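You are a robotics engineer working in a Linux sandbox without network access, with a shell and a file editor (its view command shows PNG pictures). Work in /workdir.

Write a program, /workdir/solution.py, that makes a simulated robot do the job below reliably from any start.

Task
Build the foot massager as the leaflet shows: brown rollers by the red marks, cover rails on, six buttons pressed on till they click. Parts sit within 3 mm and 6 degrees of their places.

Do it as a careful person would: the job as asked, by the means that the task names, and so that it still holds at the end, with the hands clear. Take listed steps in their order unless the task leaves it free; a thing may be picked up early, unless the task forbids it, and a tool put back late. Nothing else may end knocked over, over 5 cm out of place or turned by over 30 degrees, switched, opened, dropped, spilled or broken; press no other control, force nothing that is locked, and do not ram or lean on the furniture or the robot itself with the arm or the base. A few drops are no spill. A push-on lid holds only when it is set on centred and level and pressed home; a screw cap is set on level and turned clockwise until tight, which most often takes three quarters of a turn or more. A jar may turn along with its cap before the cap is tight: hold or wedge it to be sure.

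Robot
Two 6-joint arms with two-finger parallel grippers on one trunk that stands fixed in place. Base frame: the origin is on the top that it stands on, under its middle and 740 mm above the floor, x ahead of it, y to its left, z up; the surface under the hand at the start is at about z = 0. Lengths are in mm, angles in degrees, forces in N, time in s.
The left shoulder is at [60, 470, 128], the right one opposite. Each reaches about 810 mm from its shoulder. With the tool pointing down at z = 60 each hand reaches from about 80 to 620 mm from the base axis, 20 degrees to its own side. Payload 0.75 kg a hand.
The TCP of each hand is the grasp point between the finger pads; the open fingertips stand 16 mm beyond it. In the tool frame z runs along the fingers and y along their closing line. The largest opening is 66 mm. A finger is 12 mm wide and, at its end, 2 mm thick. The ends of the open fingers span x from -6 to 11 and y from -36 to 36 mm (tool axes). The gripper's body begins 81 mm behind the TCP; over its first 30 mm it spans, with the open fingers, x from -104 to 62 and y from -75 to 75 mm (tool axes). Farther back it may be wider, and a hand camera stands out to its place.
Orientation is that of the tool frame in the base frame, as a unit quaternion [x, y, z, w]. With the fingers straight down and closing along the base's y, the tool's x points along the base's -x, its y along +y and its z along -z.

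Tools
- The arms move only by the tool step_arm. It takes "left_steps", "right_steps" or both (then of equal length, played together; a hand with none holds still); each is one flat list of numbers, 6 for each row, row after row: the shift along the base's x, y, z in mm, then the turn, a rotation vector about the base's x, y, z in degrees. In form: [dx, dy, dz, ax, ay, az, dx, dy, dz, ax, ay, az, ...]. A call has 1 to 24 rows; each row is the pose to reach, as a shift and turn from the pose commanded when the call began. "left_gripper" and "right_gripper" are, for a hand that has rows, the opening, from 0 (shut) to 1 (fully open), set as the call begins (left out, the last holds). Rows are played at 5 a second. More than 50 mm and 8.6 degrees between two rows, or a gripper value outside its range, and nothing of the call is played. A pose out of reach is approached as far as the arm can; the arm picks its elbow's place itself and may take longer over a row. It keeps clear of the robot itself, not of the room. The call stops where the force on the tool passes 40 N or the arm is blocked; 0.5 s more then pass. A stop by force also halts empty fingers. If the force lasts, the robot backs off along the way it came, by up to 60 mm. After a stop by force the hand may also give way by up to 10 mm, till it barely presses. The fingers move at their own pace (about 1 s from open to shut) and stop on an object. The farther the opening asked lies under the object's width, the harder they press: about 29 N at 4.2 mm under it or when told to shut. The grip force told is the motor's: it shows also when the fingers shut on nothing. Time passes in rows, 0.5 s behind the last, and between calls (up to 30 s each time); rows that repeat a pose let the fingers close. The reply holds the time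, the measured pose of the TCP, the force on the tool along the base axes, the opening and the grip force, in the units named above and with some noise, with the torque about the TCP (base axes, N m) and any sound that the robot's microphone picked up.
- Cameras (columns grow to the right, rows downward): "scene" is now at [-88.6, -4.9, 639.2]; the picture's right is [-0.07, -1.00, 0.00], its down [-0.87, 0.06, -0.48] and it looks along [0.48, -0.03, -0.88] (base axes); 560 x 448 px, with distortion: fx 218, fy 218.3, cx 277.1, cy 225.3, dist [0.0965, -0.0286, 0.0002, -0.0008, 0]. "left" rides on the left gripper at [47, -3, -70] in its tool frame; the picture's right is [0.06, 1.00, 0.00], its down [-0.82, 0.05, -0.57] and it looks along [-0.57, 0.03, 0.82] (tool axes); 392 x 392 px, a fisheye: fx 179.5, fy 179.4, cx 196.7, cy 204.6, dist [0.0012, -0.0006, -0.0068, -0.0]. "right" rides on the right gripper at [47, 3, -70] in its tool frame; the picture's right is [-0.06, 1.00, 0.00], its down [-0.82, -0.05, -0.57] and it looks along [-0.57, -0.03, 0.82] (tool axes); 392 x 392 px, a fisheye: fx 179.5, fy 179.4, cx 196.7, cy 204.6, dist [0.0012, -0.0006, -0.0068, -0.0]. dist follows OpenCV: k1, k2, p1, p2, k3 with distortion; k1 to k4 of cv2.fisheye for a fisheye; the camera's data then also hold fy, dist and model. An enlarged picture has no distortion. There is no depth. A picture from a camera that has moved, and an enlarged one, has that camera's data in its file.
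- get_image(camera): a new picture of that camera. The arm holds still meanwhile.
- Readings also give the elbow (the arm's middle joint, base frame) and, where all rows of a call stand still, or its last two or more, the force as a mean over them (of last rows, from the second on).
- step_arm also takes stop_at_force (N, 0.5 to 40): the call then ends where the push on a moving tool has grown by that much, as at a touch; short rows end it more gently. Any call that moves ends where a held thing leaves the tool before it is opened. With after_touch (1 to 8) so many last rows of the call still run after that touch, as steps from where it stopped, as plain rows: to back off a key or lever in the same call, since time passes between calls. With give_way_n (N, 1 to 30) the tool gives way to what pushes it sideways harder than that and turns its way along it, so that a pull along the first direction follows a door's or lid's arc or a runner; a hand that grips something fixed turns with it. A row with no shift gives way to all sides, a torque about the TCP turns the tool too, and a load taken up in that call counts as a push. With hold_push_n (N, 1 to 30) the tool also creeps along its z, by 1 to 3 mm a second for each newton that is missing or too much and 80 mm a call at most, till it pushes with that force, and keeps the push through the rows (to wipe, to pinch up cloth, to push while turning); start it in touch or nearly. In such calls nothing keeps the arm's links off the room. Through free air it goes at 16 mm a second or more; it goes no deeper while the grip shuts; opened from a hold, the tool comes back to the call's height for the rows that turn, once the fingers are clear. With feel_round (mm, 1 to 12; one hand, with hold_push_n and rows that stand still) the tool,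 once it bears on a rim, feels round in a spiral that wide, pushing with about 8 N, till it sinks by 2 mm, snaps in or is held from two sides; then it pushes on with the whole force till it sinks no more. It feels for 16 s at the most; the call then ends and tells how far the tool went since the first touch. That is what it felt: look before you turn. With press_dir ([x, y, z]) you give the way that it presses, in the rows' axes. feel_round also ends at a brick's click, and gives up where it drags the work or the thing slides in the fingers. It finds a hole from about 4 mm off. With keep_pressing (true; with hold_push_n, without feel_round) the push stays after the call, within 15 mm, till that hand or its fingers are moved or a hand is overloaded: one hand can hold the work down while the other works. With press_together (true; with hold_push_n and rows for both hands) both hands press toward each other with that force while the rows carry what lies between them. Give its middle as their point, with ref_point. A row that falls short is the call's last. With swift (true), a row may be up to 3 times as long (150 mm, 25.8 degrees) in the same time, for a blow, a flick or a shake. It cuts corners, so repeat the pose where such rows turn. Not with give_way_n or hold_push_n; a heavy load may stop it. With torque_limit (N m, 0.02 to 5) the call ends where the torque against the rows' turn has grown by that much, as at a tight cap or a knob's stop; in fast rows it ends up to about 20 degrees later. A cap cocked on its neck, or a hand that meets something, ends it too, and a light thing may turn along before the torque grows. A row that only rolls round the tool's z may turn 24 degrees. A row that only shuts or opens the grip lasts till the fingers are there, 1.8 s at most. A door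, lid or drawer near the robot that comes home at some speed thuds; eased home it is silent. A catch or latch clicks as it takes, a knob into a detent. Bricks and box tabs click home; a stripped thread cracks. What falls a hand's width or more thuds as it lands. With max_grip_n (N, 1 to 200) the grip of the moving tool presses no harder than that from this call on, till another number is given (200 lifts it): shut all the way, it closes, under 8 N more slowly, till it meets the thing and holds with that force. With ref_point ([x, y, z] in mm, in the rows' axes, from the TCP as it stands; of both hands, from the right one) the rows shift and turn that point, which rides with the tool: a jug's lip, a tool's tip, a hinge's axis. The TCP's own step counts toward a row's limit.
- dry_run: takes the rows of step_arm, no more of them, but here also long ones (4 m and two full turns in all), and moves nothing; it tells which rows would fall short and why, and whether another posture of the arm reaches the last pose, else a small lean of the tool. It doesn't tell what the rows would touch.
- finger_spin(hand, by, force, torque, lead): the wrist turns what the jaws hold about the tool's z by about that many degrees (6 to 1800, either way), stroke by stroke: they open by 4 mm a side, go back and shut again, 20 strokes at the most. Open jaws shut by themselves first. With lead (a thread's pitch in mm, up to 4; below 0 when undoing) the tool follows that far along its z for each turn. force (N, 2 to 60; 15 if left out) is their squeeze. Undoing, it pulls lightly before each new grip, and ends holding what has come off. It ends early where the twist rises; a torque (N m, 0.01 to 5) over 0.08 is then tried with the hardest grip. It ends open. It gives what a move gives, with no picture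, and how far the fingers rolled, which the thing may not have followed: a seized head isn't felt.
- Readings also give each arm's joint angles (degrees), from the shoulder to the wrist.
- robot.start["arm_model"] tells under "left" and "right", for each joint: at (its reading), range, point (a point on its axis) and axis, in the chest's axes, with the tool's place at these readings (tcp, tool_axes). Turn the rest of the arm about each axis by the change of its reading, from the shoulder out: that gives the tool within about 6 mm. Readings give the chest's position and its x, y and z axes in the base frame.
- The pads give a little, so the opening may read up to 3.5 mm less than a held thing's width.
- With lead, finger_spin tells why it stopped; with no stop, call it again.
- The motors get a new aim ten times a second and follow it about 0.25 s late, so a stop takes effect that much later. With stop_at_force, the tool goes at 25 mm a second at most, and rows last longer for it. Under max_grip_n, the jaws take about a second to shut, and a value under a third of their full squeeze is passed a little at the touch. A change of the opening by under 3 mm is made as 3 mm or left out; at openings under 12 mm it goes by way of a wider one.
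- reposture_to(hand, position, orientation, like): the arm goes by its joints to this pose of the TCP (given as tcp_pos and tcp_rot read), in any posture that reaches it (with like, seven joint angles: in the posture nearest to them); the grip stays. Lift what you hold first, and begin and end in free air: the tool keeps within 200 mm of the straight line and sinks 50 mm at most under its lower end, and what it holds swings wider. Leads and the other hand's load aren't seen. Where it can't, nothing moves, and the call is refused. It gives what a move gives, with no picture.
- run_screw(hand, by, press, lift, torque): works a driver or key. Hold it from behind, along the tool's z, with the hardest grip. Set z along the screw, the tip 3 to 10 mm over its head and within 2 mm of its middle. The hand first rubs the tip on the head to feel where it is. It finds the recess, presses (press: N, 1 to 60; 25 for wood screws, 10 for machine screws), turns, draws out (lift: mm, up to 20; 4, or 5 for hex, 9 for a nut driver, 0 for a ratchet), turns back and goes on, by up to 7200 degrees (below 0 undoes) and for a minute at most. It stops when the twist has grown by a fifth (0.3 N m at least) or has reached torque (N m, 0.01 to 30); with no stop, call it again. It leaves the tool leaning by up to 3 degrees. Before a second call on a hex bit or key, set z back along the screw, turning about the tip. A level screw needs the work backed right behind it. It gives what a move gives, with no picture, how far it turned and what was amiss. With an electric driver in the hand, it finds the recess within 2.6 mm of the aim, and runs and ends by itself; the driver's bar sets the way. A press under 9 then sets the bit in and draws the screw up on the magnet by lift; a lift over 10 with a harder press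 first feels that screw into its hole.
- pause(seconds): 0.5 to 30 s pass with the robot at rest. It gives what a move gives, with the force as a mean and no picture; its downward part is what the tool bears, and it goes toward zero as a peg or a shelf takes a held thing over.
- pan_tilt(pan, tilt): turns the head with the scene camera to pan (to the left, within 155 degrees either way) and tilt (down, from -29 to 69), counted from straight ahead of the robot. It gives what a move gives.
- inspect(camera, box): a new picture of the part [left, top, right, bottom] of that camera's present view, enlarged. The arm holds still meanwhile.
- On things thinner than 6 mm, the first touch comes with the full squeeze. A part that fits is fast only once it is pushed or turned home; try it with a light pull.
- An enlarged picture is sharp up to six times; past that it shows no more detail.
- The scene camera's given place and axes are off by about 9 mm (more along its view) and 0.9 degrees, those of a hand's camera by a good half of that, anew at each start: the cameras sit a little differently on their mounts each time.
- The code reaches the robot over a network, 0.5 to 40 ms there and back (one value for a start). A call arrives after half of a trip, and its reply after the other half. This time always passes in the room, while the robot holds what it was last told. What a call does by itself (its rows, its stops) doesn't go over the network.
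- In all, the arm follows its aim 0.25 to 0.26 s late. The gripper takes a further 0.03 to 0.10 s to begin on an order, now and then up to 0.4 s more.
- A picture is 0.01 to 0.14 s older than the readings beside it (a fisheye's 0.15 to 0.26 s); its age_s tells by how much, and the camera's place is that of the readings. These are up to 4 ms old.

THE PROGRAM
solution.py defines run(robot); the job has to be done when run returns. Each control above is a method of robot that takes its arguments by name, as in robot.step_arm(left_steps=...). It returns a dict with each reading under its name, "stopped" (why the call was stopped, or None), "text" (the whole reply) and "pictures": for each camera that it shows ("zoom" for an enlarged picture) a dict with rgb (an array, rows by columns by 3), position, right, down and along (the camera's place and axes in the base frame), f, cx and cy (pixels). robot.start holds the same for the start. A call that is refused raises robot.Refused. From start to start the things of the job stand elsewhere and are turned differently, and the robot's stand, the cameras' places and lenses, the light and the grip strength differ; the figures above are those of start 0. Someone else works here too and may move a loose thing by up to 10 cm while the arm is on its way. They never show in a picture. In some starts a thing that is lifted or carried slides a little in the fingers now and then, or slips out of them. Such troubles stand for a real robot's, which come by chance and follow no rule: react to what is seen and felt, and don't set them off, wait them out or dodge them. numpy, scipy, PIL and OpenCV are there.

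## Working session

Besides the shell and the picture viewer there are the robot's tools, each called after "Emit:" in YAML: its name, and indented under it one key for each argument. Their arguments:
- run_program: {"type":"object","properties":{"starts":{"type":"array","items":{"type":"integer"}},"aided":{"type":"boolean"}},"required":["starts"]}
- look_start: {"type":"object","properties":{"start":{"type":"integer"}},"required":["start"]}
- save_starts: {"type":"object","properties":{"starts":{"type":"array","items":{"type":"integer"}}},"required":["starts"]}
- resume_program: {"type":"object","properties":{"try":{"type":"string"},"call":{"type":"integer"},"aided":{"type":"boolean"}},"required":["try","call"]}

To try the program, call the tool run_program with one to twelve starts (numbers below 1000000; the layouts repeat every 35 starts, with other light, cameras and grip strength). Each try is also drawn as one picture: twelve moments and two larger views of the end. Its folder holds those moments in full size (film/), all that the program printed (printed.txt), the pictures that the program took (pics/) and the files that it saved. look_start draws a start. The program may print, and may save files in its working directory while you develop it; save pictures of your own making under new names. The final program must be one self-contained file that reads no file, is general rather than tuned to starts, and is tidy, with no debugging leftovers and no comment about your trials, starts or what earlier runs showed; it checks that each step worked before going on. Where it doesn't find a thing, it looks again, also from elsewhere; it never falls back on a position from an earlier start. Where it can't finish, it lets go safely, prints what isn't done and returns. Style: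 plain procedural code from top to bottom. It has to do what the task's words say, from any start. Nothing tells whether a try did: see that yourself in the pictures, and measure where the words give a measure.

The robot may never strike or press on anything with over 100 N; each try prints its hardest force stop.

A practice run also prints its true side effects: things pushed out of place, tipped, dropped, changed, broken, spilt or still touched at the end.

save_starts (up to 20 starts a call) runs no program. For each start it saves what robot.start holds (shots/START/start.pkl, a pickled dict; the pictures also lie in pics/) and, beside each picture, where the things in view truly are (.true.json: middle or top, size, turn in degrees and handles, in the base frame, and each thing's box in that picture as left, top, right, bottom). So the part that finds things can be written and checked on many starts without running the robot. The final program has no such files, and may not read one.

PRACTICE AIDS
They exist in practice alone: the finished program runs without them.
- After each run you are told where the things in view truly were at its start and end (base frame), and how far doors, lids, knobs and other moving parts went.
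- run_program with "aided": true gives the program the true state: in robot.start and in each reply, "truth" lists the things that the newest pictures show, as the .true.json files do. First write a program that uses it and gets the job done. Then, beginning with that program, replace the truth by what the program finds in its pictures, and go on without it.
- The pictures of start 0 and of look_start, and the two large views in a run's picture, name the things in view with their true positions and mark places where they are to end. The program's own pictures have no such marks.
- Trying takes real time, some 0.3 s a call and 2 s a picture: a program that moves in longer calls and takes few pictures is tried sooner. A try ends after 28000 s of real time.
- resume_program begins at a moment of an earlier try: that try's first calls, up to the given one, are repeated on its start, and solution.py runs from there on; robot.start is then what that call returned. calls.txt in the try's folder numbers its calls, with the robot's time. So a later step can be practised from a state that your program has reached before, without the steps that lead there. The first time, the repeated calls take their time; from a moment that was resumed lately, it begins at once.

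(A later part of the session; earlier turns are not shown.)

```bash
cd /workdir && cat src/70_plan.py src/80_job.py
```

```text
# ---------------------------------------------------------------- planning

def grips(kind):
    """Poses that such a part may have in the tool's axes, and what speaks against each."""
    pitches = np.arange(-180, 180, 7.5) if kind == "button" else np.arange(-37.5, 46, 7.5)
    pitch, depth, along = grid(pitches, DEPTHS[kind], (0, -2 * SLOTS[2]) if kind == "rail" else [0]).T
    places = np.stack([0 * pitch + FINGER_MIDDLE, 0 * pitch, depth], 1)
    poses = pose(about("y", pitch) @ DOWN @ UPRIGHT[kind], places) @ pose(p=np.outer(-along, [1, 0, 0]))
    return poses, 0.4 * (depth - depth.min()) + 0.7 * (kind == "rail") * (along == 0)


def alike(kind, T):
    """The poses in which such a part looks just as it does at T."""
    rolls = about("x", [0] if kind == "rail" else np.arange(0, 360, 7.5))
    turns = pose(rolls if kind == "button" else np.r_[rolls, about("z", 180) @ rolls])
    return (T[..., None, :, :] @ turns).reshape(-1, 4, 4)


def effort(arm, tools):
    """What speaks against working with the tool in these poses, also that it has failed in one like them."""
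    tilt, slope = angle_between(tools[..., :3, 2], -UP), 90 - angle_between(tools[..., :3, 1], UP)
    cost = strain(arm, tools) + (tilt / 32) ** 2 + (slope / 18) ** 2 + 0.5 * strain(arm, raised(tools, 60))
    for T in arm["failed"]:
        cost = cost + (norm((tools - T)[..., :3, :] * [50, 50, 50, 1], axis=(-2, -1)) < 18)
    return np.where((tilt < 50) & (abs(slope) < 25), cost, np.inf)


def drawn_back(tool, way):
    """The tool's pose, drawn up by so much, square to its closing line."""
    return moved(tool, np.r_[way * unit(UP - tool[2, 1] * tool[:3, 1]), 0, 0, 0])


def easiest(arm, grip, goals, opening, things, overlap=0):
    """The cost and the number of the goal that the arm serves best with this grip, clear of the things."""
    tools = goals @ inv(grip)
    costs, (points, room) = effort(arm, tools), hand_points(opening)
    for k in np.argsort(costs)[:16]:
        if costs[k] == np.inf:
            break
        path = np.array([drawn_back(tools[k], way) for way in (0, 12, 30)])
        if clearance(carry(path, points), room, things, overlap) > -overlap:
            return costs[k], k
    return np.inf, None


def seat_goals(world, seats):
    return alike(seats[0]["kind"], np.array([seated(world, seat)["pose"] for seat in seats]))


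def ways_down(kind, grip):
    """The tool's tilts at which the part may be set on the table, with the work that is then still left."""
    tilts = np.arange(-45, 36, 2.5)
    leaning = angle_between(DOWN @ about("y", tilts) @ grip[:3, 0], UP)
    if kind == "button":
        left = np.select([leaning < 18, abs(leaning - 88) < 17], [leaning / 30, 5 + abs(leaning - 88) / 30], 20)
    else:
        left = abs(leaning - 90) / 3
    return tilts, left + (tilts / 45) ** 2


def ready_to_fit(part):
    return part["kind"] != "button" or part["pose"][2, 0] > 0.995 and part.get("flat", True)


def fitting_effort(arm, kind, grip, goals):
    """What speaks against fitting a part with this grip. A button is aimed best when seen along its axis."""
    if grip[2, 0 if kind == "button" else 2] > -0.6:
        return np.inf
    slant = angle_between(arm["mount"][:3, 3] - grip[:3, 3], grip[:3, 0]) if kind == "button" else 0
    return effort(arm, goals @ inv(grip)).min() + (slant / 15) ** 2


def plan(world, part, seats):
    """The best way to take the part: the arm, the grip, the opening and the part's pose that goes with it. Or None.

    Where there is little room, the fingers open less, and at the worst they brush past what is in the way."""
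    kind, things = part["kind"], [thing for thing in everything(world) if thing is not part]
    (poses, costs), starts, goals = grips(kind), alike(kind, part["pose"]), seat_goals(world, seats)
    options, best = [], {"cost": np.inf}
    fitting = [[CARE * fitting_effort(arm, kind, grip, goals) for grip in poses] for arm in world["arms"]]
    relay = RELAY + min(np.min(fitting), 15)
    for arm, onwards in zip(world["arms"], fitting):
        for grip, cost, onward in zip(poses, costs + effort(arm, starts @ inv(poses)[:, None]).min(1), onwards):
            if cost < np.inf:
                options.append((cost + relay + ways_down(kind, grip)[1].min(), arm, grip, False))
                options += [(cost + onward, arm, grip, True)] if ready_to_fit(part) else []
    for spare, overlap in SQUEEZES:
        for bound, arm, grip, direct in sorted(options, key=lambda option: option[0]):
            if bound >= best["cost"]:
                break
            cost, k = easiest(arm, grip, starts, WIDTHS[kind] + spare, things, overlap)
            cost += bound - effort(arm, starts @ inv(grip)).min()
            if direct and cost < best["cost"]:
                onward = easiest(arm, grip, goals, WIDTHS[kind] + 5, things)[0]
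                cost += CARE * (onward - effort(arm, goals @ inv(grip)).min())
            if cost < best["cost"]:
                best = {"cost": cost, "arm": arm, "grip": grip, "pose": starts[k], "direct": direct}
        if "arm" in best:
            return dict(best, opening=WIDTHS[kind] + spare + 1, cost=best["cost"] + 11 - spare + overlap)
    return None


def underside(part):
    """The height of the part's lowest point."""
    T = part["pose"]
    if part["kind"] == "rail":
        return carry(T, grid(*[(-1, 1)] * 3) * RAIL_HALF)[:, 2].min()
    s, r = PROFILES[part["kind"]]
    if part["kind"] in ROLLERS:
        s, r = np.r_[s, -AXLE_END, AXLE_END], np.r_[r, AXLE_RADIUS, AXLE_RADIUS]
    return T[2, 3] + (s * T[2, 0] - r * norm(T[:2, 0])).min()


def place_to_set_down(world, arm, seats):
    """A pose of the tool that sets its part on the bare table, where the work can best go on. Or None."""
    part, things, top = arm["held"], everything(world), top_view([scene_view(world)], 12, world["leaflet"])
    kind, (tilts, left) = part["kind"], ways_down(part["kind"], part["pose"])
    taken = opened(top["wood"] + top["brown"] + top["green"], 3)
    taken = np.r_[CELLS[taken > 0, :2][::3], [[0, 0]]]
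    spots = grid(np.arange(50, 500, 20), np.arange(-420, 421, 20), [5])
    spots = spots[np.min([distance(thing, spots) for thing in things], 0) > 32] * [1, 1, 0]
    goals = seat_goals(world, seats)
    taker = min(world["arms"], key=lambda other: norm(goals[:, :3, 3] - other["shoulder"], axis=1).min())
    (points, room), found = hand_points(WIDTHS[kind] + 8), []
    for tilt, work in sorted(zip(tilts, left), key=lambda pair: pair[1])[:6]:
        tools = pose(about("z", np.arange(0, 360, 15)) @ DOWN @ about("y", tilt))
        height = 0.7 - underside(dict(part, pose=tools[0] @ part["pose"]))
        places = spots[:, None] + height * UP - (tools @ part["pose"])[:, :3, 3] * [1, 1, 0]
        tools = pose(tools[:, :3, :3], places).reshape(-1, 4, 4)
        far = norm(tools[:, :3, 3] - (taker if work < 5 else arm)["shoulder"], axis=1)
        costs = work + effort(arm, tools) + ((far - 380) / 160) ** 2
        for k in np.argsort(costs)[:600]:
            laid = dict(part, pose=tools[k] @ part["pose"])
            if costs[k] == np.inf or len(found) >= 6:
                break
            body, girth = part_points(laid)
            if (all(norm(gap(tools[k], other)) > 70 for _, other in found)
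                    and norm(body[:, None, :2] - taken, axis=2).min() > girth[0] + 12
                    and clearance(body, girth + 12, things, -50) > 0
                    and clearance(carry(tools[k], points), room, things, -2) > 0):
                onward = plan(world, at_rest(laid), seats) or {"cost": 100}
                found.append((work + effort(arm, tools[k]) + onward["cost"], tools[k]))
        if found:
            return min(found, key=lambda pair: pair[0])[1]
    return None


def at_rest(part):
    """The part as it lies once it is let go just over the table."""
    T, kind = part["pose"], part["kind"]
    if kind == "button" and T[2, 0] > 0.8:
        return {"kind": kind, "pose": pose(UPRIGHT[kind], [*T[:2, 3], RESTING[kind]])}
    height = WIDTHS[kind] / 2 if kind == "button" else RESTING[kind]
    return {"kind": kind, "pose": pose(about("z", heading(T[:3, 0])), [*T[:2, 3], height])}




# ---------------------------------------------------------------- taking a part

def spread_of(part, shift, swing):
    """How far a part's pose may be off. The roll of a turned part doesn't show, nor does a button's depth."""
    if part["kind"] == "button":
        return np.r_[shift * (1 - 0.75 * abs(part["pose"][2, :3])), 0.01, 0.01, 0.01]
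    return np.r_[[shift] * 3, swing / 2 if part["kind"] == "rail" else 0.01, swing, swing]


def hover_over(world, arm, tool, opening=None):
    points, room = load_points(arm, opening)
    return travel(world, arm, hovering(tool, points, room), opening)


def examine(world, part, job):
    """Looks at a loose part from the hand and corrects its pose. Tells whether it is there."""
    arm, views, opening = job["arm"], [], job["opening"]
    others = [thing for thing in everything(world) if thing is not part]
    if part["kind"] == "button":
        for tool in viewpoints(world, arm, part["pose"][:3, 3], (-25, -15), (190,))[:1]:
            travel(world, arm, tool, opening)
            views.append(hand_view(world, arm, corners(part, 12)))
    hover_over(world, arm, job["pose"] @ inv(job["grip"]), opening)
    views.append(hand_view(world, arm, corners(part, 12)))
    if part["kind"] == "button":
        for mat in mats(world):
            fit = fit_shape(views, mat, [part], [3, 3, 1, 0.1, 0.1, 0.5])
            mat["pose"] = fit["pose"] if fit["share"] > 0.5 and fit["count"] > 20 else mat["pose"]
        found = fit_button(views, part, others)
    else:
        found = fit_part(views, part, others + [fingers(arm)], spread_of(part, 5, 5))
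    if found["agreement"] < 0.6:
        return False
    part.update(pose=found["pose"], flat=found.get("flat", True))
    return True


def holds(arm):
    """Whether the opening is that of a grip on the part."""
    return abs(arm["opening"] - WIDTHS[arm["held"]["kind"]] + 1.5) < 3


def look_at_held(world, arm, fresh=False):
    """Measures how the part sits in the fingers. Tells whether it is there."""
    part, kind, hand = arm["held"], arm["held"]["kind"], [fingers(arm, np.eye(4))]
    if not holds(arm):
        return False
    views = ([hand_view(world, arm)] if kind == "rail" else []) + close_views(world, arm, held_part(arm), 6)
    views = [dict(view, pose=arm["mount"]) for view in views]
    steady = refine(views, part, hand, spread_of(part, 0.7, 0.7), (1.5, 1.0, 0.7))
    steady = with_merit(views, dict(steady, agreement=agreement(views, steady, hand)))
    spread = [3, 3, 3, 0.01, 0.01, 0.01] if kind == "button" else spread_of(part, 4, 6) * [1, 0.2, 1, 1, 1, 0.3]
    free = fit_part(views, part, hand, spread)
    if kind == "button" and not fresh and norm(gap(free["pose"], part["pose"])) < 3.2:
        steady = free = steady if norm(gap(steady["pose"], part["pose"])) > 0.8 else dict(steady, pose=part["pose"])
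    found = free if fresh or free["merit"] > steady["merit"] + 0.06 else steady
    if found["merit"] < 0.62 and kind != "button":
        views = [dict(hand_view(world, arm), pose=arm["mount"])] + views[kind == "rail":]
        swung = [pose(about("y", angle), (x, 0, 8)) @ pose(p=-8 * UP) @ part["pose"]
                 for angle in range(-40, 41, 10) for x in (-8, 8)]
        free = max((fit_part(views, dict(part, pose=T), hand, spread) for T in swung), key=lambda fit: fit["merit"])
        found = free if free["merit"] > found["merit"] + 0.1 else found
    if found["merit"] > 0.5:
        arm["held"] = {"kind": kind, "pose": found["pose"]}
    return found["merit"] > 0.5


def let_go(world, arm):
    """Takes the push off the arm, opens the fingers a little and draws them up and away."""
    robot, opening = world["robot"], max(arm["opening"] + 6.5, WIDTHS[arm["held"]["kind"]] + 5)
    relax(robot, arm)
    set_fingers(robot, arm, opening)
    arm["held"] = None
    attain(robot, arm, drawn_back(tool_pose(arm), 30), 6)


def grasp(world, part, job):
    """Lowers the open fingers round the part, shuts them and lifts. Tells whether the hand then holds the part."""
    robot, arm, grip, target = world["robot"], job["arm"], job["grip"], dict(part, pose=job["pose"])
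    others = [thing for thing in everything(world) if thing is not part]
    if not hover_over(world, arm, drawn_back(target["pose"] @ inv(grip), 30), job["opening"]):
        return False
    if not attain(robot, arm, drawn_back(target["pose"] @ inv(grip), 28)):
        return False
    view = hand_view(world, arm, corners(target, 8))
    target = fit_part([view], target, others + [fingers(arm)], spread_of(target, 2, 1.5))
    tool = target["pose"] @ inv(grip)
    if target["agreement"] < 0.55:
        return False
    if job["opening"] < WIDTHS[part["kind"]] + 10:
        settle(robot, arm, np.eye(4), drawn_back(tool, 16), [1, 1, 0.5, 0.5, 0.5, 0.5], 4)
    if not reach(robot, arm, drawn_back(tool, 3), 6):
        return False
    if not settle(robot, arm, grip, target["pose"], [0.8, 0.8, 0.8, 0.5, 0.5, 0.5], 4):
        relax(robot, arm)
    if norm(gap(tool, tool_pose(arm))[:3]) > 7:
        return False
    arm["taken at"] = tool_pose(arm)
    set_fingers(robot, arm, 0)
    arm["held"] = {"kind": part["kind"], "pose": pose(grip[:3, :3], (inv(arm["taken at"]) @ target["pose"])[:3, 3])}
    arm["held"]["pose"][1, 3] = 0
    if holds(arm):
        reach(robot, arm, drawn_back(arm["taken at"], 30), 8)
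        if look_at_held(world, arm, fresh=True):
            return True
        if arm["opening"] > 8:
            reach(robot, arm, raised(arm["taken at"], 2), 6)
    let_go(world, arm)
    return False


def take(world, part, seats):
    """Picks the part up. Gives the job that it was taken for, or None where that failed."""
    job = plan(world, part, seats)
    job = job and examine(world, part, job) and plan(world, part, seats)
    if job and grasp(world, part, job):
        world["loose"] = [thing for thing in world["loose"] if thing is not part]
        return job
    if job:
        job["arm"]["failed"].append(job["pose"] @ inv(job["grip"]))
    return None


# ---------------------------------------------------------------- putting a part down

def lower(robot, arm, goal, step, guided=-np.inf):
    """Lowers the held part to the goal, or till it bears on something. Gives the height that is left.

    Below the height at which its seat guides it, it is no longer steered sideways, so that it doesn't jam."""
    anchor, heights, pushes = arm["held"]["pose"], [], []
    weights = np.array([1, 1, 1, 0.5, 0.5, 0.1 if arm["held"]["kind"] == "button" else 0.7])
    for _ in range(30):
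        here = tool_pose(arm) @ anchor
        heights.append(here[2, 3] - goal[2, 3])
        pushes.append(arm["force"][2])
        stalled = len(heights) > 6 and heights[-7] - heights[-1] < 1.5
        bears = len(heights) > 1 and heights[-2] - heights[-1] < 1 and pushes[-1] > pushes[0] + 7
        if heights[-1] < 0.7 or stalled or bears or not holds(arm):
            break
        aim = goal if heights[-1] > guided else raised(here, -heights[-1])
        if nudge(robot, arm, anchor, raised(aim, max(heights[-1] - step, -0.4)), weights)["stopped"]:
            break
    return held_part(arm)["pose"][2, 3] - goal[2, 3]


def set_down(world, arm, seats):
    """Sets the held part on the table, or else back where it was taken from. Tells whether it lies there."""
    robot = world["robot"]
    if arm["opening"] > 8:
        tool = place_to_set_down(world, arm, seats)
        hover_over(world, arm, arm["taken at"] if tool is None else tool)
        look_at_held(world, arm)
    if arm["opening"] <= 8:
        arm["held"] = None
        return False
    goal = (arm["taken at"] if tool is None else tool) @ arm["held"]["pose"]
    height = 0.5 - underside(dict(arm["held"], pose=goal))
    goal = raised(goal, max(height, 0) if tool is None else height)
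    reach(robot, arm, raised(goal, 8) @ inv(arm["held"]["pose"]))
    lies = lower(robot, arm, goal, 3) < 10 and holds(arm)
    world["loose"].append(at_rest(held_part(arm)))
    let_go(world, arm)
    return lies and tool is not None


def line_up(world, arm, seats):
    """Brings the held part just over one of the seats. Gives that seat and the part's goal, or None."""
    robot, kind = world["robot"], arm["held"]["kind"]
    for _ in range(4):
        goals, grip = seat_goals(world, seats), arm["held"]["pose"]
        _, k = easiest(arm, grip, goals, WIDTHS[kind] + 5, everything(world))
        if k is None:
            return None
        seat, place = seats[k * len(seats) // len(goals)], inv(world["frame"]["pose"]) @ goals[k]
        above = raised(goals[k], GATES[kind] + 4) @ inv(grip)
        if norm(gap(above, tool_pose(arm)) * [1, 1, 0, 1, 1, 1]) > 12:
            if not (hover_over(world, arm, above) and look_at_held(world, arm)):
                return None
            if norm(gap(arm["held"]["pose"], grip)) > 8:
                continue
            if not look_at_frame(world, arm, seat, 4):
                survey(world)
                continue
        grip = arm["held"]["pose"]
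        reach(robot, arm, raised(world["frame"]["pose"] @ place, GATES[kind] + 4) @ inv(grip), 8)
        if not look_at_held(world, arm):
            return None
        if not look_at_frame(world, arm, seat, 2):
            survey(world)
        elif norm(gap(arm["held"]["pose"], grip)) < 8:
            return seat, world["frame"]["pose"] @ place
    return None


def has_entered(world, arm, goal):
    """Whether the held part is so far into its seat, at both ends, that it may be let go."""
    kind, grip = arm["held"]["kind"], arm["held"]["pose"]
    if not look_at_held(world, arm) and (kind == "button" or not holds(arm)):
        return False
    ends = grid((-1, 1), [0], [0]) * {"rail": PEGS[1], "button": 0}.get(kind, BODY_END)
    off = carry(held_part(arm)["pose"], ends) - carry(goal, ends)
    if kind == "button" and (norm(gap(arm["held"]["pose"], grip)) > 2 or norm(off[0, :2]) > 3):
        return False
    return norm(off[:, :2], axis=1).max() < 4.5 and off[:, 2].max() < ENTERED[kind]


def push_home(world, arm, seat):
    """Pushes a part that was just let go down into its seat, with the tips of the shut fingers."""
    robot, tool, (x0, x1, _, _) = world["robot"], tool_pose(arm), finger_section(0)
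    tip = pose(p=[x0 + 1.5 if tool[2, 0] > 0 else x1 - 1.5, 0, FINGERTIP])
    top = pose(tool[:3, :3], raised(seated(world, seat)["pose"], RESTING[seat["kind"]])[:3, 3])
    set_fingers(robot, arm, 0)
    attain(robot, arm, raised(top, 20) @ inv(tip), 6)
    settle(robot, arm, tip, raised(top, 12), AIMS["button"])
    bear_down(robot, arm, 20 if seat["kind"] == "button" else 8, 20)
    attain(robot, arm, raised(tool_pose(arm), 30), 6)
    set_fingers(robot, arm, 40)


def shows_in_place(world, seat, views, others=()):
    """Whether the views show the part of this seat, which counts as empty so far, in its place."""
    part = seated(world, seat)
    found = fit_part(views, part, assembly(world) + list(others), spread_of(part, 2, 2) * [0.3, 1, 1, 1, 1, 1])
    off, sight = gap(found["pose"], part["pose"]), unit(part["pose"][:3, 3] - views[0]["pose"][:3, 3])
    return found["merit"] > RECOGNISED[seat["kind"]] and norm(np.cross(off[:3], sight)) < 3.5 and norm(off[3:]) < 5


def sits(world, arm, seat):
    """Looks from the hand whether the seat's part is in its place."""
    views = close_views(world, arm, seated(world, seat), 12) + [hand_view(world, arm)] * (seat["kind"] == "rail")
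    return shows_in_place(world, seat, views, [fingers(arm)])


def sits_at_second_look(world, seat):
    arm = visit(world, seated(world, seat)["pose"][:3, 3])
    return arm is not None and look_at_frame(world, arm, seat, 4) and sits(world, arm, seat)


def fit_on(world, arm, seats):
    """Puts the held part in one of the seats. Tells whether it sits there; if not, the hand may still hold it."""
    robot, kind = world["robot"], arm["held"]["kind"]
    for miss in MISSES[:4] if kind == "button" else MISSES:
        aim = line_up(world, arm, seats)
        if aim is None:
            return False
        seat, goal = aim
        shift = np.r_[about("z", heading(tool_pose(arm)[:3, 0])) @ miss, 0, 0, 0]
        settle(robot, arm, arm["held"]["pose"], raised(moved(goal, shift), GATES[kind]), AIMS[kind])
        arm["clicked"] = False
        if kind == "button":
            bear_down(robot, arm, 16, 2, feel_round=3)
        else:
            lower(robot, arm, moved(goal, shift), 4, GUIDED[kind])
        left = held_part(arm)["pose"][2, 3] - goal[2, 3]
        if arm["clicked"] or has_entered(world, arm, goal):
            let_go(world, arm)
            if kind == "button" and not arm["clicked"] or kind == "rail" and left > 3 and not sits(world, arm, seat):
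                push_home(world, arm, seat)
            seat["filled"] = arm["clicked"] or sits(world, arm, seat) or sits_at_second_look(world, seat)
            return seat["filled"]
        if not holds(arm):
            return False
        attain(robot, arm, raised(tool_pose(arm), GATES[kind] + 8 - left), 5)
        if kind == "button" and left < 5:
            break
    arm["failed"].append(goal @ inv(arm["held"]["pose"]))
    return False


# ---------------------------------------------------------------- the job

def troubles(world, part):
    """How often taking a part has failed at this place."""
    return sum(norm(place - part["pose"][:3, 3]) < 15 for place in world["troubles"])


def advance(world, seats):
    """Brings one part into one of the seats, or nearer to that. Tells whether all went as it should."""
    jobs = [(plan(world, part, seats), part) for part in world["loose"] if part["kind"] == seats[0]["kind"]]
    jobs = [(job["cost"] + 4 * troubles(world, part) - 20 * part.get("sought", 0), part) for job, part in jobs if job]
    if not jobs:
        return False
    part = min(jobs, key=lambda pair: pair[0])[1]
    job = take(world, part, seats)
    if job is None:
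        world["troubles"].append(part["pose"][:3, 3])
        part["sought"] = False
        return False
    arm = job["arm"]
    squarely = part["kind"] != "button" or abs(arm["opening"] - 19.5) < 1.1
    if job["direct"] and squarely and fit_on(world, arm, seats):
        return True
    return arm["held"] is not None and set_down(world, arm, seats)


def missing(world, kind):
    """Whether fewer loose parts of this kind are known than are still needed."""
    known = sum(part["kind"] == kind and troubles(world, part) < 3 for part in world["loose"])
    return known < sum(seat["kind"] == kind for seat in all_seats(world, False))


def askew(world, view, kind):
    """A roller or rail that the view shows in, or on top of, a seat that counts as empty; as a list."""
    family = ROLLERS if kind in ROLLERS else ("rail",) * (kind == "rail")
    seeds = [{"kind": kind, "pose": raised(seated(world, seat)["pose"], height)} for seat in all_seats(world, False)
             if seat["kind"] in family for height in (2, 21 if kind == "rail" else 9)]
    fits = [fit_part([view], seed, assembly(world), spread_of(seed, 5, 6)) for seed in seeds]
    fits = [fit for fit in fits if fit["merit"] > 0.5 and fit["pose"][2, 3] > (38 if kind == "rail" else 24)]
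    return sorted(fits, key=lambda fit: -fit["merit"])[:1]


def search(world, kind):
    """Looks for missing parts from the hands: on the frame, round it, and over the rest of the table."""
    frame = world["frame"]
    near = carry(frame["pose"], np.r_[[30 * UP], grid((-150, 150), (-130, 130), [0])])
    for number, target in enumerate(np.r_[near, grid((140, 500), (-330, 330), [0])]):
        arm = visit(world, target) if missing(world, kind) else None
        if arm is None:
            continue
        view, parts = hand_view(world, arm), []
        eye, free = view["pose"][:3, 3], covered(pose(p=target), (200,))
        if number == 0:
            parts = askew(world, hand_view(world, arm, corners(frame, 10)), kind)
        if kind in ("ribbed", "rail"):
            free &= in_sight(eye, assembly(world)) & ~covered(frame["pose"], (130, 112))
        else:
            free &= in_sight(eye, [part for part in assembly(world) if part["kind"] in ("smooth", "button", kind)])
        parts += find_loose(top_view([view], 16, world["leaflet"]), free, mats(world) + assembly(world), eye)
        for part in parts:
            if part["kind"] == kind and troubles(world, part) < 3 and is_new(part, world["loose"]):
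                world["loose"].append({"kind": kind, "pose": part["pose"], "sought": True})


def fill(world, step):
    """Fills the seats of one step. Tells whether that was done."""
    failures = 0
    for _ in range(10 + 8 * len(step)):
        seats = [seat for seat in step if not seat["filled"]]
        if not seats or failures > 10 + 2 * len(step):
            break
        if not advance(world, seats):
            failures += 1
            survey(world)
            search(world, step[0]["kind"])
    return all(seat["filled"] for seat in step)


def review(world):
    """Checks every part on the frame from the head, and from a hand where that leaves a doubt."""
    survey(world)
    view, frame = scene_view(world, corners(world["frame"], 10)), world["frame"]
    for seat in all_seats(world, True):
        seat["filled"], world["frame"] = False, frame
        seat["filled"] = shows_in_place(world, seat, [view]) or sits_at_second_look(world, seat)


def build(world):
    """Puts on the rollers, the rails and the buttons, and checks each layer before the next one covers it."""
    for layer in (world["steps"][:-2], world["steps"][-2:-1], world["steps"][-1:]):
        for _ in range(3):
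            if not all(fill(world, step) for step in layer):
                return
            review(world)
            if all(seat["filled"] for step in layer for seat in step):
                break
        else:
            return


def run(robot):
    world = make_world(robot)
    for arm in world["arms"]:
        find_mount(robot, arm)
    try:
        for pan, tilt in HEAD_POSES:
            robot.pan_tilt(pan=pan, tilt=tilt)
            if survey(world) and calibrate(world):
                build(world)
                break
    except robot.Refused as refusal:
        print("The robot refused a call:", refusal)
    for arm in world["arms"]:
        if arm["held"]:
            set_down(world, arm, [seat for seat in all_seats(world, False) if seat["kind"] == arm["held"]["kind"]])
        park(world, arm)
    left = [NAMES[seat["kind"]] for seat in all_seats(world, False)]
    print("Not done; these parts are not in their places: " + ", ".join(left) if left else "The massager is built.")
```

```bash
cd /workdir && cat src/10_geometry.py src/20_shapes.py src/30_edges.py
```

```text
# ---------------------------------------------------------------- poses

def turn(vector):
    """Rotation matrices of rotation vectors."""
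    vector = np.asarray(vector, float)
    return Rotation.from_rotvec(vector.reshape(-1, 3), degrees=True).as_matrix().reshape(vector.shape + (3,))


def about(axis, angle):
    """Rotation matrices about "x", "y" or "z"."""
    return turn(np.multiply.outer(angle, np.eye(3)["xyz".index(axis)]))


def pose(R=np.eye(3), p=(0, 0, 0)):
    T = np.zeros(np.broadcast_shapes(np.shape(R)[:-2], np.shape(p)[:-1]) + (4, 4))
    T[..., :3, :3], T[..., :3, 3], T[..., 3, 3] = R, p, 1
    return T


def twist(x):
    """The pose of a shift and a turn, given as six numbers."""
    x = np.asarray(x, float)
    return pose(turn(x[..., 3:]), x[..., :3])


def gap(T1, T0):
    """Shift and turn, along the outer axes, that lead from T0 to T1."""
    R = T1[..., :3, :3] @ np.swapaxes(T0[..., :3, :3], -1, -2)
    vector = Rotation.from_matrix(R.reshape(-1, 3, 3)).as_rotvec(degrees=True).reshape(R.shape[:-1])
    return np.concatenate([T1[..., :3, 3] - T0[..., :3, 3], vector], -1)


def moved(T, x):
    """T after a shift, and a turn about its own origin, along the outer axes."""
    x = np.asarray(x, float)
    return pose(turn(x[..., 3:]) @ T[..., :3, :3], T[..., :3, 3] + x[..., :3])


def raised(T, height):
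    return pose(T[..., :3, :3], T[..., :3, 3] + height * UP)


def carry(T, points):
    points = np.asarray(points, float)
    return points @ np.swapaxes(T[..., :3, :3], -1, -2) + (T[:3, 3] if T.ndim == 2 else T[..., None, :3, 3])


def unit(v):
    return v / (norm(v, axis=-1, keepdims=True) + 1e-12)


def angle_between(a, b):
    return np.degrees(np.arccos(np.clip((unit(a) * unit(b)).sum(-1), -1, 1)))


def heading(v):
    return np.degrees(np.arctan2(v[..., 1], v[..., 0]))


def grid(*axes):
    return np.stack(np.meshgrid(*axes, indexing="ij"), -1).reshape(-1, len(axes)).astype(float)


# ---------------------------------------------------------------- shapes

def body_profile(kind):
    """Places along the axis of a turned part's body, and its radius there."""
    if kind == "button":
        corners = np.array(BUTTON_SECTION)
        pieces = [np.linspace(a, b, int(norm(b - a) / 0.8), endpoint=False) for a, b in zip(corners, corners[1:])]
        return np.concatenate(pieces + [corners[-1:]]).T
    s = np.linspace(-BODY_END, BODY_END, 73)
    inner, outer, shape = BODIES[kind]
    if kind == "smooth":
        return s, np.interp(abs(s), [shape, BODY_END], [outer, inner])
    return s, inner + (outer - inner) * abs(np.sin(np.pi * s / RIBS[kind])) ** shape


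BUTTON_SECTION = ((-9, 9.0), (-6.4, 10.45), (3.3, 10.45), (7.1, 8.0), (9.2, 0.1))
BODIES = {"smooth": (13.8, 15.9, 31.2), "ribbed": (13.3, 16.0, 1), "green": (13.3, 15.8, 0.8)}
BODY_END = 43.55
RIBS = {"ribbed": BODY_END / 6, "green": BODY_END / 3}
PROFILES = {kind: body_profile(kind) for kind in ROLLERS + ("button",)}
AXLE_END, AXLE_RADIUS, RAIL_HALF, RAIL_HOLE, BUTTON_HOLE, PEG_RADIUS = 53.0, 3.25, (105, 11, 5.9), 4.6, 4.3, 3.95
FINGERTIP = 14.2


def finger_section(back):
    """The span of a finger in the tool's x, and outwards from the opening, so far behind its tip."""
    return -1.35 - 0.363 * back, 8.63 + 0.19 * back + 0.7 * np.maximum(back - 45, 0), 0.1 * back, 1.6 + 0.457 * back


def thing_size(thing):
    """How far the thing reaches from its origin."""
    if "half" in thing:
        return norm(thing["half"])
    return {"button": 14, "frame": 170, "rail": 108, "fingers": 110}.get(thing["kind"], 56)


def box_distance(P, half, middle=(0, 0, 0)):
    d = np.abs(P - middle) - half
    return np.maximum(np.maximum(d[..., 0], d[..., 1]), d[..., 2])


def distance(thing, points):
    """About how far the points lie from the thing; below zero inside it."""
    P = carry(inv(thing["pose"]), points)
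    kind, x, y, z = thing["kind"], P[..., 0], P[..., 1], P[..., 2]
    if kind in PROFILES:
        s, r = PROFILES[kind]
        body = np.maximum(np.hypot(y, z) - np.interp(x, s, r), abs(x) - s[-1])
        if kind == "button":
            return np.maximum(body, norm(P, axis=-1) - 12.2)
        return np.minimum(body, np.maximum(np.hypot(y, z) - AXLE_RADIUS, abs(x) - AXLE_END))
    if kind == "rail":
        return np.maximum(box_distance(P, RAIL_HALF), RAIL_HOLE - np.hypot(abs(x) - PEGS[1], y))
    if kind == "frame":
        x, y = np.minimum(abs(x), abs(abs(x) - WALLS[2])), abs(y)
        beside = np.minimum(np.minimum(abs(y - SLOTS[2]), abs(y - SLOTS[3])) - 4.8, 105 - y)
        teeth = np.maximum(np.maximum(-beside, z - WALL_TOP), z - WALL_TOP + 2 - beside)
        wall = np.maximum(np.maximum(x - 11, y - 105), np.minimum(z - SLOT_FLOOR, teeth))
        peg = np.maximum(np.hypot(x, y - PEGS[1]) - PEG_RADIUS, z - PEG_TOP)
        return np.minimum(np.minimum(wall, peg), box_distance(P, (123, 105, PLATE_TOP)))
    if kind == "fingers":
        y, back = abs(y) - thing["opening"] / 2, FINGERTIP - z
        x0, x1, y0, y1 = finger_section(back)
        slider = box_distance(np.stack([x, y, back], -1), (25, 20, 20), (-1, 27, 69))
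        return np.minimum(slider, np.max([-back, back - 50, x0 - x, x - x1, y0 - y, y - y1], axis=0))
    if kind == "post":
        return np.maximum(np.hypot(x, y) - thing["half"][0], abs(z) - thing["half"][2])
    return box_distance(P, thing["half"])


def lines(ends, step):
    """Points along straight edges, and the edges' directions."""
    points, directions = [], []
    for a, b in np.array(ends, float):
        count = max(2, int(norm(b - a) / step))
        points.append(a + np.outer(np.arange(1, count + 1) / (count + 1), b - a))
        directions.append(np.tile(unit(b - a), (count, 1)))
    return np.concatenate(points), np.concatenate(directions)


def circle(middle, radius, axis, count):
    a = np.radians(np.arange(count) * 360 / count)
    ring = np.roll(np.stack([0 * a, np.cos(a), np.sin(a)], 1), "xyz".index(axis), 1)
    return middle + radius * ring, np.cross(np.eye(3)["xyz".index(axis)], ring)


def turned_contour(s, r, eye, steps=48):
    """Where the rays from the eye graze a body turned about x, and the contour's direction there."""
    ds, dr = np.repeat(np.diff(s), 2), np.repeat(np.diff(r), 2)
    a = np.radians(np.linspace(0, 360, steps + 1))
    ring, axis = np.stack([0 * a, np.cos(a), np.sin(a)], 1), np.array([1.0, 0, 0])
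    P = np.repeat(s, 2)[1:-1, None, None] * axis + np.repeat(r, 2)[1:-1, None, None] * ring
    N = unit(ds[:, None, None] * ring - dr[:, None, None] * axis)
    facing, both, found = ((eye - P) * N).sum(2), np.concatenate([P, N], 2), []
    for i, j in ((np.s_[:-1], np.s_[1:]), (np.s_[::2, :-1], np.s_[::2, 1:])):
        at = facing[i] * facing[j] < 0
        t = (facing[i][at] / (facing[i][at] - facing[j][at]))[:, None]
        found.append(both[i][at] * (1 - t) + both[j][at] * t)
    P, N = np.split(np.concatenate(found), 2, 1)
    return P, unit(np.cross(N, eye - P))


def frame_edges():
    ends = []
    for s in (-1, 1):
        for z in (1, PLATE_TOP - 1):
            ends += [[(-121, 106 * s, z), (121, 106 * s, z)], [(124 * s, -103, z), (124 * s, 103, z)]]
        ends += [[(19 * s, y, 11.8), (92.3 * s, y, 11.8)] for y in (-103.3, -91.2)]
        ends += [[(x * s, -103.3, 11.8), (x * s, -91.2, 11.8)] for x in (19, 92.3)]
    teeth = list(zip([-105] + [y + 4.8 for y in SLOTS], [y - 4.8 for y in SLOTS] + [105]))
    for wall in WALLS:
        for x in (wall - 11, wall + 11):
            ends.append([(x, -105, PLATE_TOP), (x, 105, PLATE_TOP)])
            ends += [[(x, a + 2, WALL_TOP), (x, b - 2, WALL_TOP)] for a, b in teeth]
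            ends += [[(x, y - 4.8, SLOT_FLOOR), (x, y + 4.8, SLOT_FLOOR)] for y in SLOTS]
        across = [(y, z) for a, b in teeth for y, z in ((a, WALL_TOP - 2), (a + 2, WALL_TOP),
                                                        (b, WALL_TOP - 2), (b - 2, WALL_TOP))]
        across += [(y + d, SLOT_FLOOR) for y in SLOTS for d in (-4.8, 4.8)]
        ends += [[(wall - 11, y, z), (wall + 11, y, z)] for y, z in across]
    return lines(ends, 5)


FRAME_EDGES = frame_edges()


def outline(thing, eye):
    """Points on the edges that the thing shows to the eye, and the edges' directions, in its own axes."""
    kind, eye = thing["kind"], carry(inv(thing["pose"]), eye)
    if kind == "button":
        s, r = PROFILES[kind]
        pieces = [turned_contour(np.r_[s[0], s, s[-1]], np.r_[0, r, 0], eye, 72)]
        if eye[0] < s[0]:
            pieces += [circle([s[0], 0, 0], radius, "x", 24) for radius in (BUTTON_HOLE, r[0])]
    elif kind in ROLLERS:
        s, r = PROFILES[kind]
        end_s = np.r_[np.linspace(s[-1], AXLE_END - 1, 7), AXLE_END, AXLE_END]
        end_r = np.r_[[AXLE_RADIUS] * 7, AXLE_RADIUS - 1, 0]
        pieces = [turned_contour(np.r_[-end_s[::-1], s, end_s], np.r_[end_r[::-1], r, end_r], eye)]
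        if abs(eye[0]) > s[-1] + 8:
            pieces.append(circle([np.sign(eye[0]) * s[-1], 0, 0], r[-1], "x", 24))
    elif kind == "rail":
        corners = grid(*[(-1, 1)] * 3) * RAIL_HALF
        pieces = [lines([(a, b) for a, b in itertools.combinations(corners, 2) if (a != b).sum() == 1], 3)]
        pieces += [circle([x, 0, np.sign(eye[2]) * RAIL_HALF[2]], RAIL_HOLE, "z", 24) for x in PEGS]
    elif kind == "mat":
        corners = np.multiply([(1, 1, 1), (1, -1, 1), (-1, -1, 1), (-1, 1, 1)], MAT_HALF)
        pieces = [lines(list(zip(corners, np.roll(corners, 1, 0))), 3)]
    elif kind == "frame":
        pieces = [FRAME_EDGES]
        for x, y in grid(WALLS, PEGS):
            side = PEG_RADIUS * unit(np.cross(UP, eye - [x, y, 0]))
            ends = [[[x, y, WALL_TOP + 1] + d, [x, y, PEG_TOP] + d] for d in (side, -side)]
            pieces.append(lines(ends, 4))
    else:
        tip, outer, inner = finger_section(0), finger_section(30), finger_section(45)
        path = np.array([(outer[1], outer[3], -30), (tip[1], tip[3], 0), (tip[1], tip[2], 0), (tip[0], tip[2], 0),
                         (inner[0], inner[2], -45)]) + [0, thing["opening"] / 2, FINGERTIP]
        pieces = [lines(list(zip(side, side[1:])), 0.8) for side in (path, path * [1, -1, 1])]
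    return [np.concatenate(part) for part in zip(*pieces)]


# ---------------------------------------------------------------- fitting shapes to pictures

def told_camera(picture):
    U, _, V = np.linalg.svd(np.stack([picture["right"], picture["down"], picture["along"]], 1))
    return pose(U @ V, picture["position"])


def make_view(picture, camera):
    """A picture with its camera's pose, brought to a common brightness."""
    image = picture["rgb"].astype(np.float32)
    image *= 150 / max(np.percentile(image[::4, ::4].max(2), 80), 40)
    return dict(picture, pose=camera, image=cv2.GaussianBlur(image, (0, 0), 0.7), fields={})


def pixels(view, points):
    X = carry(inv(view["pose"]), points)
    x, y, z = X[..., 0], X[..., 1], X[..., 2]
    if view.get("model") == "fisheye":
        r = np.hypot(x, y) + 1e-9
        t = np.minimum(np.arctan2(r, z), 1.6)
        scale = t * np.polyval(np.r_[view["dist"][::-1], 1], t * t) / r
    else:
        scale = 1 / np.maximum(z, 1e-3)
        if view.get("model") == "radial":
            k1, k2, _, _, k3 = view["dist"]
            scale = scale * np.polyval([k3, k2, k1, 1], np.minimum((x * x + y * y) * scale ** 2, 3))
    return np.stack([view["cx"] + view["f"] * scale * x, view["cy"] + view.get("fy", view["f"]) * scale * y], -1) - 0.5


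def sample(image, uv, how=cv2.INTER_LINEAR):
    return cv2.remap(image, uv.astype(np.float32), None, how, borderMode=cv2.BORDER_REPLICATE)


def in_picture(view, uv, margin=4):
    inside = ((uv > margin) & (uv < np.array(view["rgb"].shape[1::-1]) - margin)).all(-1)
    if view.get("model") == "fisheye":
        inside &= norm(uv - [view["cx"], view["cy"]], axis=-1) < view["f"]
    return inside


def hidden(points, eye, things, margin):
    """Which of the points lie behind the things, or within the margin of doing so."""
    rays, lengths, result = unit(eye - points), norm(eye - points, axis=1)[:, None], np.zeros(len(points), bool)
    steps = np.r_[np.geomspace(0.8, 30, 22), np.arange(33, 195, 3)] + max(margin, 0) * 2
    for thing in things:
        size, offset = thing_size(thing), thing["pose"][:3, 3] - points
        ahead = (offset * rays).sum(1)
        near = ~result & (norm(np.cross(offset, rays), axis=1) < size) & (ahead > -size)
        if near.any():
            skipped = np.maximum(ahead[near, None] - size, 0)
            march = points[near, None] + rays[near, None] * np.minimum(skipped + steps, lengths[near] - 10)[..., None]
            result[near] = (distance(thing, march) < margin).any(1)
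    return result


def visible_edges(view, thing, others):
    """The points of the thing's edges that the view shows, and the edges' directions. Its rails count to a frame."""
    eye, found = view["pose"][:3, 3], []
    pieces = [thing] + [dict(part, pose=thing["pose"] @ part["pose"]) for part in thing.get("parts", [])]
    for piece in pieces:
        if piece is thing or piece["kind"] == "rail":
            P, D = outline(piece, eye)
            X, D = carry(piece["pose"], P), D @ piece["pose"][:3, :3].T
            keep = in_picture(view, pixels(view, X))
            keep[keep] = ~hidden(X[keep], eye, [other for other in others if other is not thing], 1.0)
            keep[keep] = ~hidden(X[keep], eye, [other for other in pieces if other is not piece], 0.2)
            keep[keep] = ~hidden(X[keep], eye, [piece], -0.15)
            found.append((X[keep], D[keep]))
    X, D = (np.concatenate(part) for part in zip(*found))
    cells = np.round(pixels(view, X) / pixels_per_mm(view, thing["pose"]) / (0.8 if thing["kind"] == "button" else 1.2))
    _, spaced = np.unique(cells @ [1, 1e4], return_index=True)
    return carry(inv(thing["pose"]), X[spaced]), D[spaced] @ thing["pose"][:3, :3]


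def edge_motion(view, T, P, D):
    """Pixels of edge points, the edges' normals there, and how the pixels move when the pose T changes."""
    uv = pixels(view, carry(T, P))
    normal = unit(pixels(view, carry(T, P + 0.1 * D)) - uv)[:, ::-1] * [1, -1]
    return uv, normal, (pixels(view, carry(T @ twist(0.01 * np.eye(6)), P)) - uv) / 0.01


def pixels_per_mm(view, T):
    return view["f"] / norm(T[:3, 3] - view["pose"][:3, 3])


def find_edges(view, uv, normal, reach):
    """How far along each normal the likeliest edge lies, and whether there is one."""
    steps = np.arange(-np.ceil(reach) - 1, reach + 1.5, 0.5)
    track = uv[:, None] + steps[:, None] * normal[:, None]
    sideways = (normal[:, ::-1] * [1, -1])[:, None]
    colours = sum(sample(view["image"], track + k * sideways, cv2.INTER_CUBIC) for k in (-1, 0, 1)) / 3
    change = norm(colours[:, 2:] - colours[:, :-2], axis=2)
    before, here, after, steps = change[:, :-2], change[:, 1:-1], change[:, 2:], steps[2:-2]
    merit = ((here >= before) & (here > after)) * np.minimum(here, 25) * np.exp(-1.4 * (steps / reach) ** 2)
    best = np.arange(len(uv)), merit.argmax(1)
    bend = np.minimum(before[best] - 2 * here[best] + after[best], -1e-6)
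    return steps[best[1]] + 0.25 * (before[best] - after[best]) / bend, (merit[best] > 0) & (here[best] > 4)


def refine(views, thing, others, spread, reaches=(2.0, 1.2, 0.6)):
    """The thing, moved till its edges lie on those in the views, with the share of them that is found.

    The spread tells how far off the given pose may be, along and about the thing's own axes."""
    fit, x, doubt = dict(thing, share=0.0, count=0), np.zeros(6), np.diag(np.asarray(spread, float) ** -2)
    others = [other for other in others if other is not thing]
    for reach in reaches:
        rows, offsets, widths, total = [np.zeros((0, 6))], [[]], [[]], 0
        for view in views:
            P, D = visible_edges(view, fit, others)
            if len(P):
                uv, normal, motion = edge_motion(view, fit["pose"], P, D)
                span = max(2.0, reach * pixels_per_mm(view, fit["pose"]))
                offset, found = find_edges(view, uv, normal, span)
                rows.append((motion * normal).sum(2).T[found])
                offsets.append(offset[found])
                widths.append(np.full(found.sum(), span / 4))
                total += len(P)
        A, b, width = np.concatenate(rows), np.concatenate(offsets), np.concatenate(widths)
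        if len(b) < 10:
            return dict(fit, share=0.0, count=0)
        step = np.zeros(6)
        for _ in range(12):
            weight = 0.25 / (width ** 2 + (A @ step - b) ** 2)
            sureness = A.T @ (A * weight[:, None]) + doubt
            step = np.linalg.solve(sureness, A.T @ (weight * b) - doubt @ x)
        x, count = x + step, (abs(A @ step - b) < 1.6 * width).sum()
        fit.update(pose=fit["pose"] @ twist(step), share=count / total, count=count, sureness=sureness)
    return fit


def edge_field(view, blur):
    """For each pixel, which way an edge runs through it (the angle is doubled) and which way it gets redder."""
    if blur not in view["fields"]:
        image = cv2.GaussianBlur(view["image"], (0, 0), blur)
        gx, gy = cv2.Sobel(image, -1, 1, 0) * blur / 12, cv2.Sobel(image, -1, 0, 1) * blur / 12
        xx, xy, yy = (gx * gx).sum(2), (gx * gy).sum(2), (gy * gy).sum(2)
        tint = np.log((image[..., 0] + 6) / (image[..., 1] + 6))
        redder = np.stack([cv2.Sobel(tint, -1, 1, 0), cv2.Sobel(tint, -1, 0, 1)], 2) * blur / 8
        view["fields"][blur] = np.dstack([np.stack([xx - yy, 2 * xy], 2) / (xx + yy + 16)[..., None],
                                          redder / np.hypot(norm(redder, axis=2), 0.04)[..., None]])
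    return view["fields"][blur]


def expected_edges(view, thing, others, blur):
    """The view's edge field, and for the thing's edges their pixels, normals, motion, weight and the field due."""
    P, D = visible_edges(view, thing, others)
    uv, normal, motion = edge_motion(view, thing["pose"], P, D)
    X, roller = carry(thing["pose"], P), thing["kind"] in ROLLERS
    across = unit(np.cross(X - view["pose"][:3, 3], D @ thing["pose"][:3, :3].T))
    inwards = (distance(thing, X + 0.8 * across) < -0.1) * 1.0 - (distance(thing, X - 0.8 * across) < -0.1)
    inwards *= np.sign(((pixels(view, X + across) - uv) * normal).sum(1))
    inwards *= np.where(roller & (abs(P[:, 0]) > BODY_END + 0.5), REDNESS["axle"], REDNESS.get(thing["kind"], 0))
    wanted = np.c_[normal[:, 0] ** 2 - normal[:, 1] ** 2, 2 * normal[:, 0] * normal[:, 1], inwards[:, None] * normal]
    field = edge_field(view, max(1.25, np.round(4 * blur * pixels_per_mm(view, thing["pose"])) / 4))
    return field, uv, normal, motion, 1.0 + 3 * (roller & (abs(P[:, 0]) > BODY_END - 2)), wanted.astype(np.float32)


def match(field, uv, wanted):
    """How well the field at these pixels is as wanted. The right change of tint counts for it, a wrong one hardly."""
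    terms = sample(field, uv) * wanted
    return terms[..., 0] + terms[..., 1] + np.maximum(terms[..., 2] + terms[..., 3], -0.1)


def agreement(views, thing, others):
    """How well the views bear the thing's edges out: about 0 if not at all, and about 1 if well."""
    total, weights = 0.0, 10.0
    for view in views:
        field, uv, _, _, weight, wanted = expected_edges(view, thing, others, 0.35)
        if len(uv):
            total, weights = total + match(field, uv[None], wanted)[0] @ weight, weights + weight.sum()
    return total / weights


def locate(views, thing, others, spread):
    """The thing, moved to where its edges agree best with the views, by a search over the spread."""
    rng, spread, clues = np.random.default_rng(0), np.asarray(spread, float), []
    for view in views:
        field, uv, normal, motion, weight, wanted = expected_edges(view, thing, others, 0.7)
        if len(uv) >= 10:
            A = (motion * normal).sum(2).T * spread
            leverage = ((A @ inv(A.T @ A + 30 * len(A) ** 0.5 * np.eye(6))) * A).sum(1)
            shares = np.cumsum(weight * (leverage + 0.5 * leverage.mean()))
            chosen = np.searchsorted(shares, (np.arange(160) + 0.5) / 160 * shares[-1])
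            clues.append((field, uv[chosen], motion[:, chosen], wanted[chosen]))
    if not clues:
        return thing
    tries = rng.normal(size=(4000, 6)) * rng.choice([0.3, 1, 1], (4000, 1))
    for k in range(10):
        score = np.mean([match(field, uv + np.tensordot(tries * spread, motion, 1), wanted).mean(1)
                         for field, uv, motion, wanted in clues], 0) - 0.003 * (tries ** 2).sum(1)
        best = tries[np.argsort(-score)[:20]]
        tries = np.r_[best, np.repeat(best, 25, 0) + rng.normal(size=(500, 6)) * 0.35 * 0.75 ** k]
    return dict(thing, pose=thing["pose"] @ twist(best[0] * spread))


def fit_shape(views, rough, others, spread, reaches=(1.5, 1.0, 0.7)):
    """The thing as the views show it near the rough pose, with how well they bear it out."""
    thing = locate(views, locate(views, rough, others, spread), others, np.multiply(spread, 0.5))
    thing = refine(views, thing, others, spread, reaches)
    return dict(thing, agreement=agreement(views, thing, others))
```

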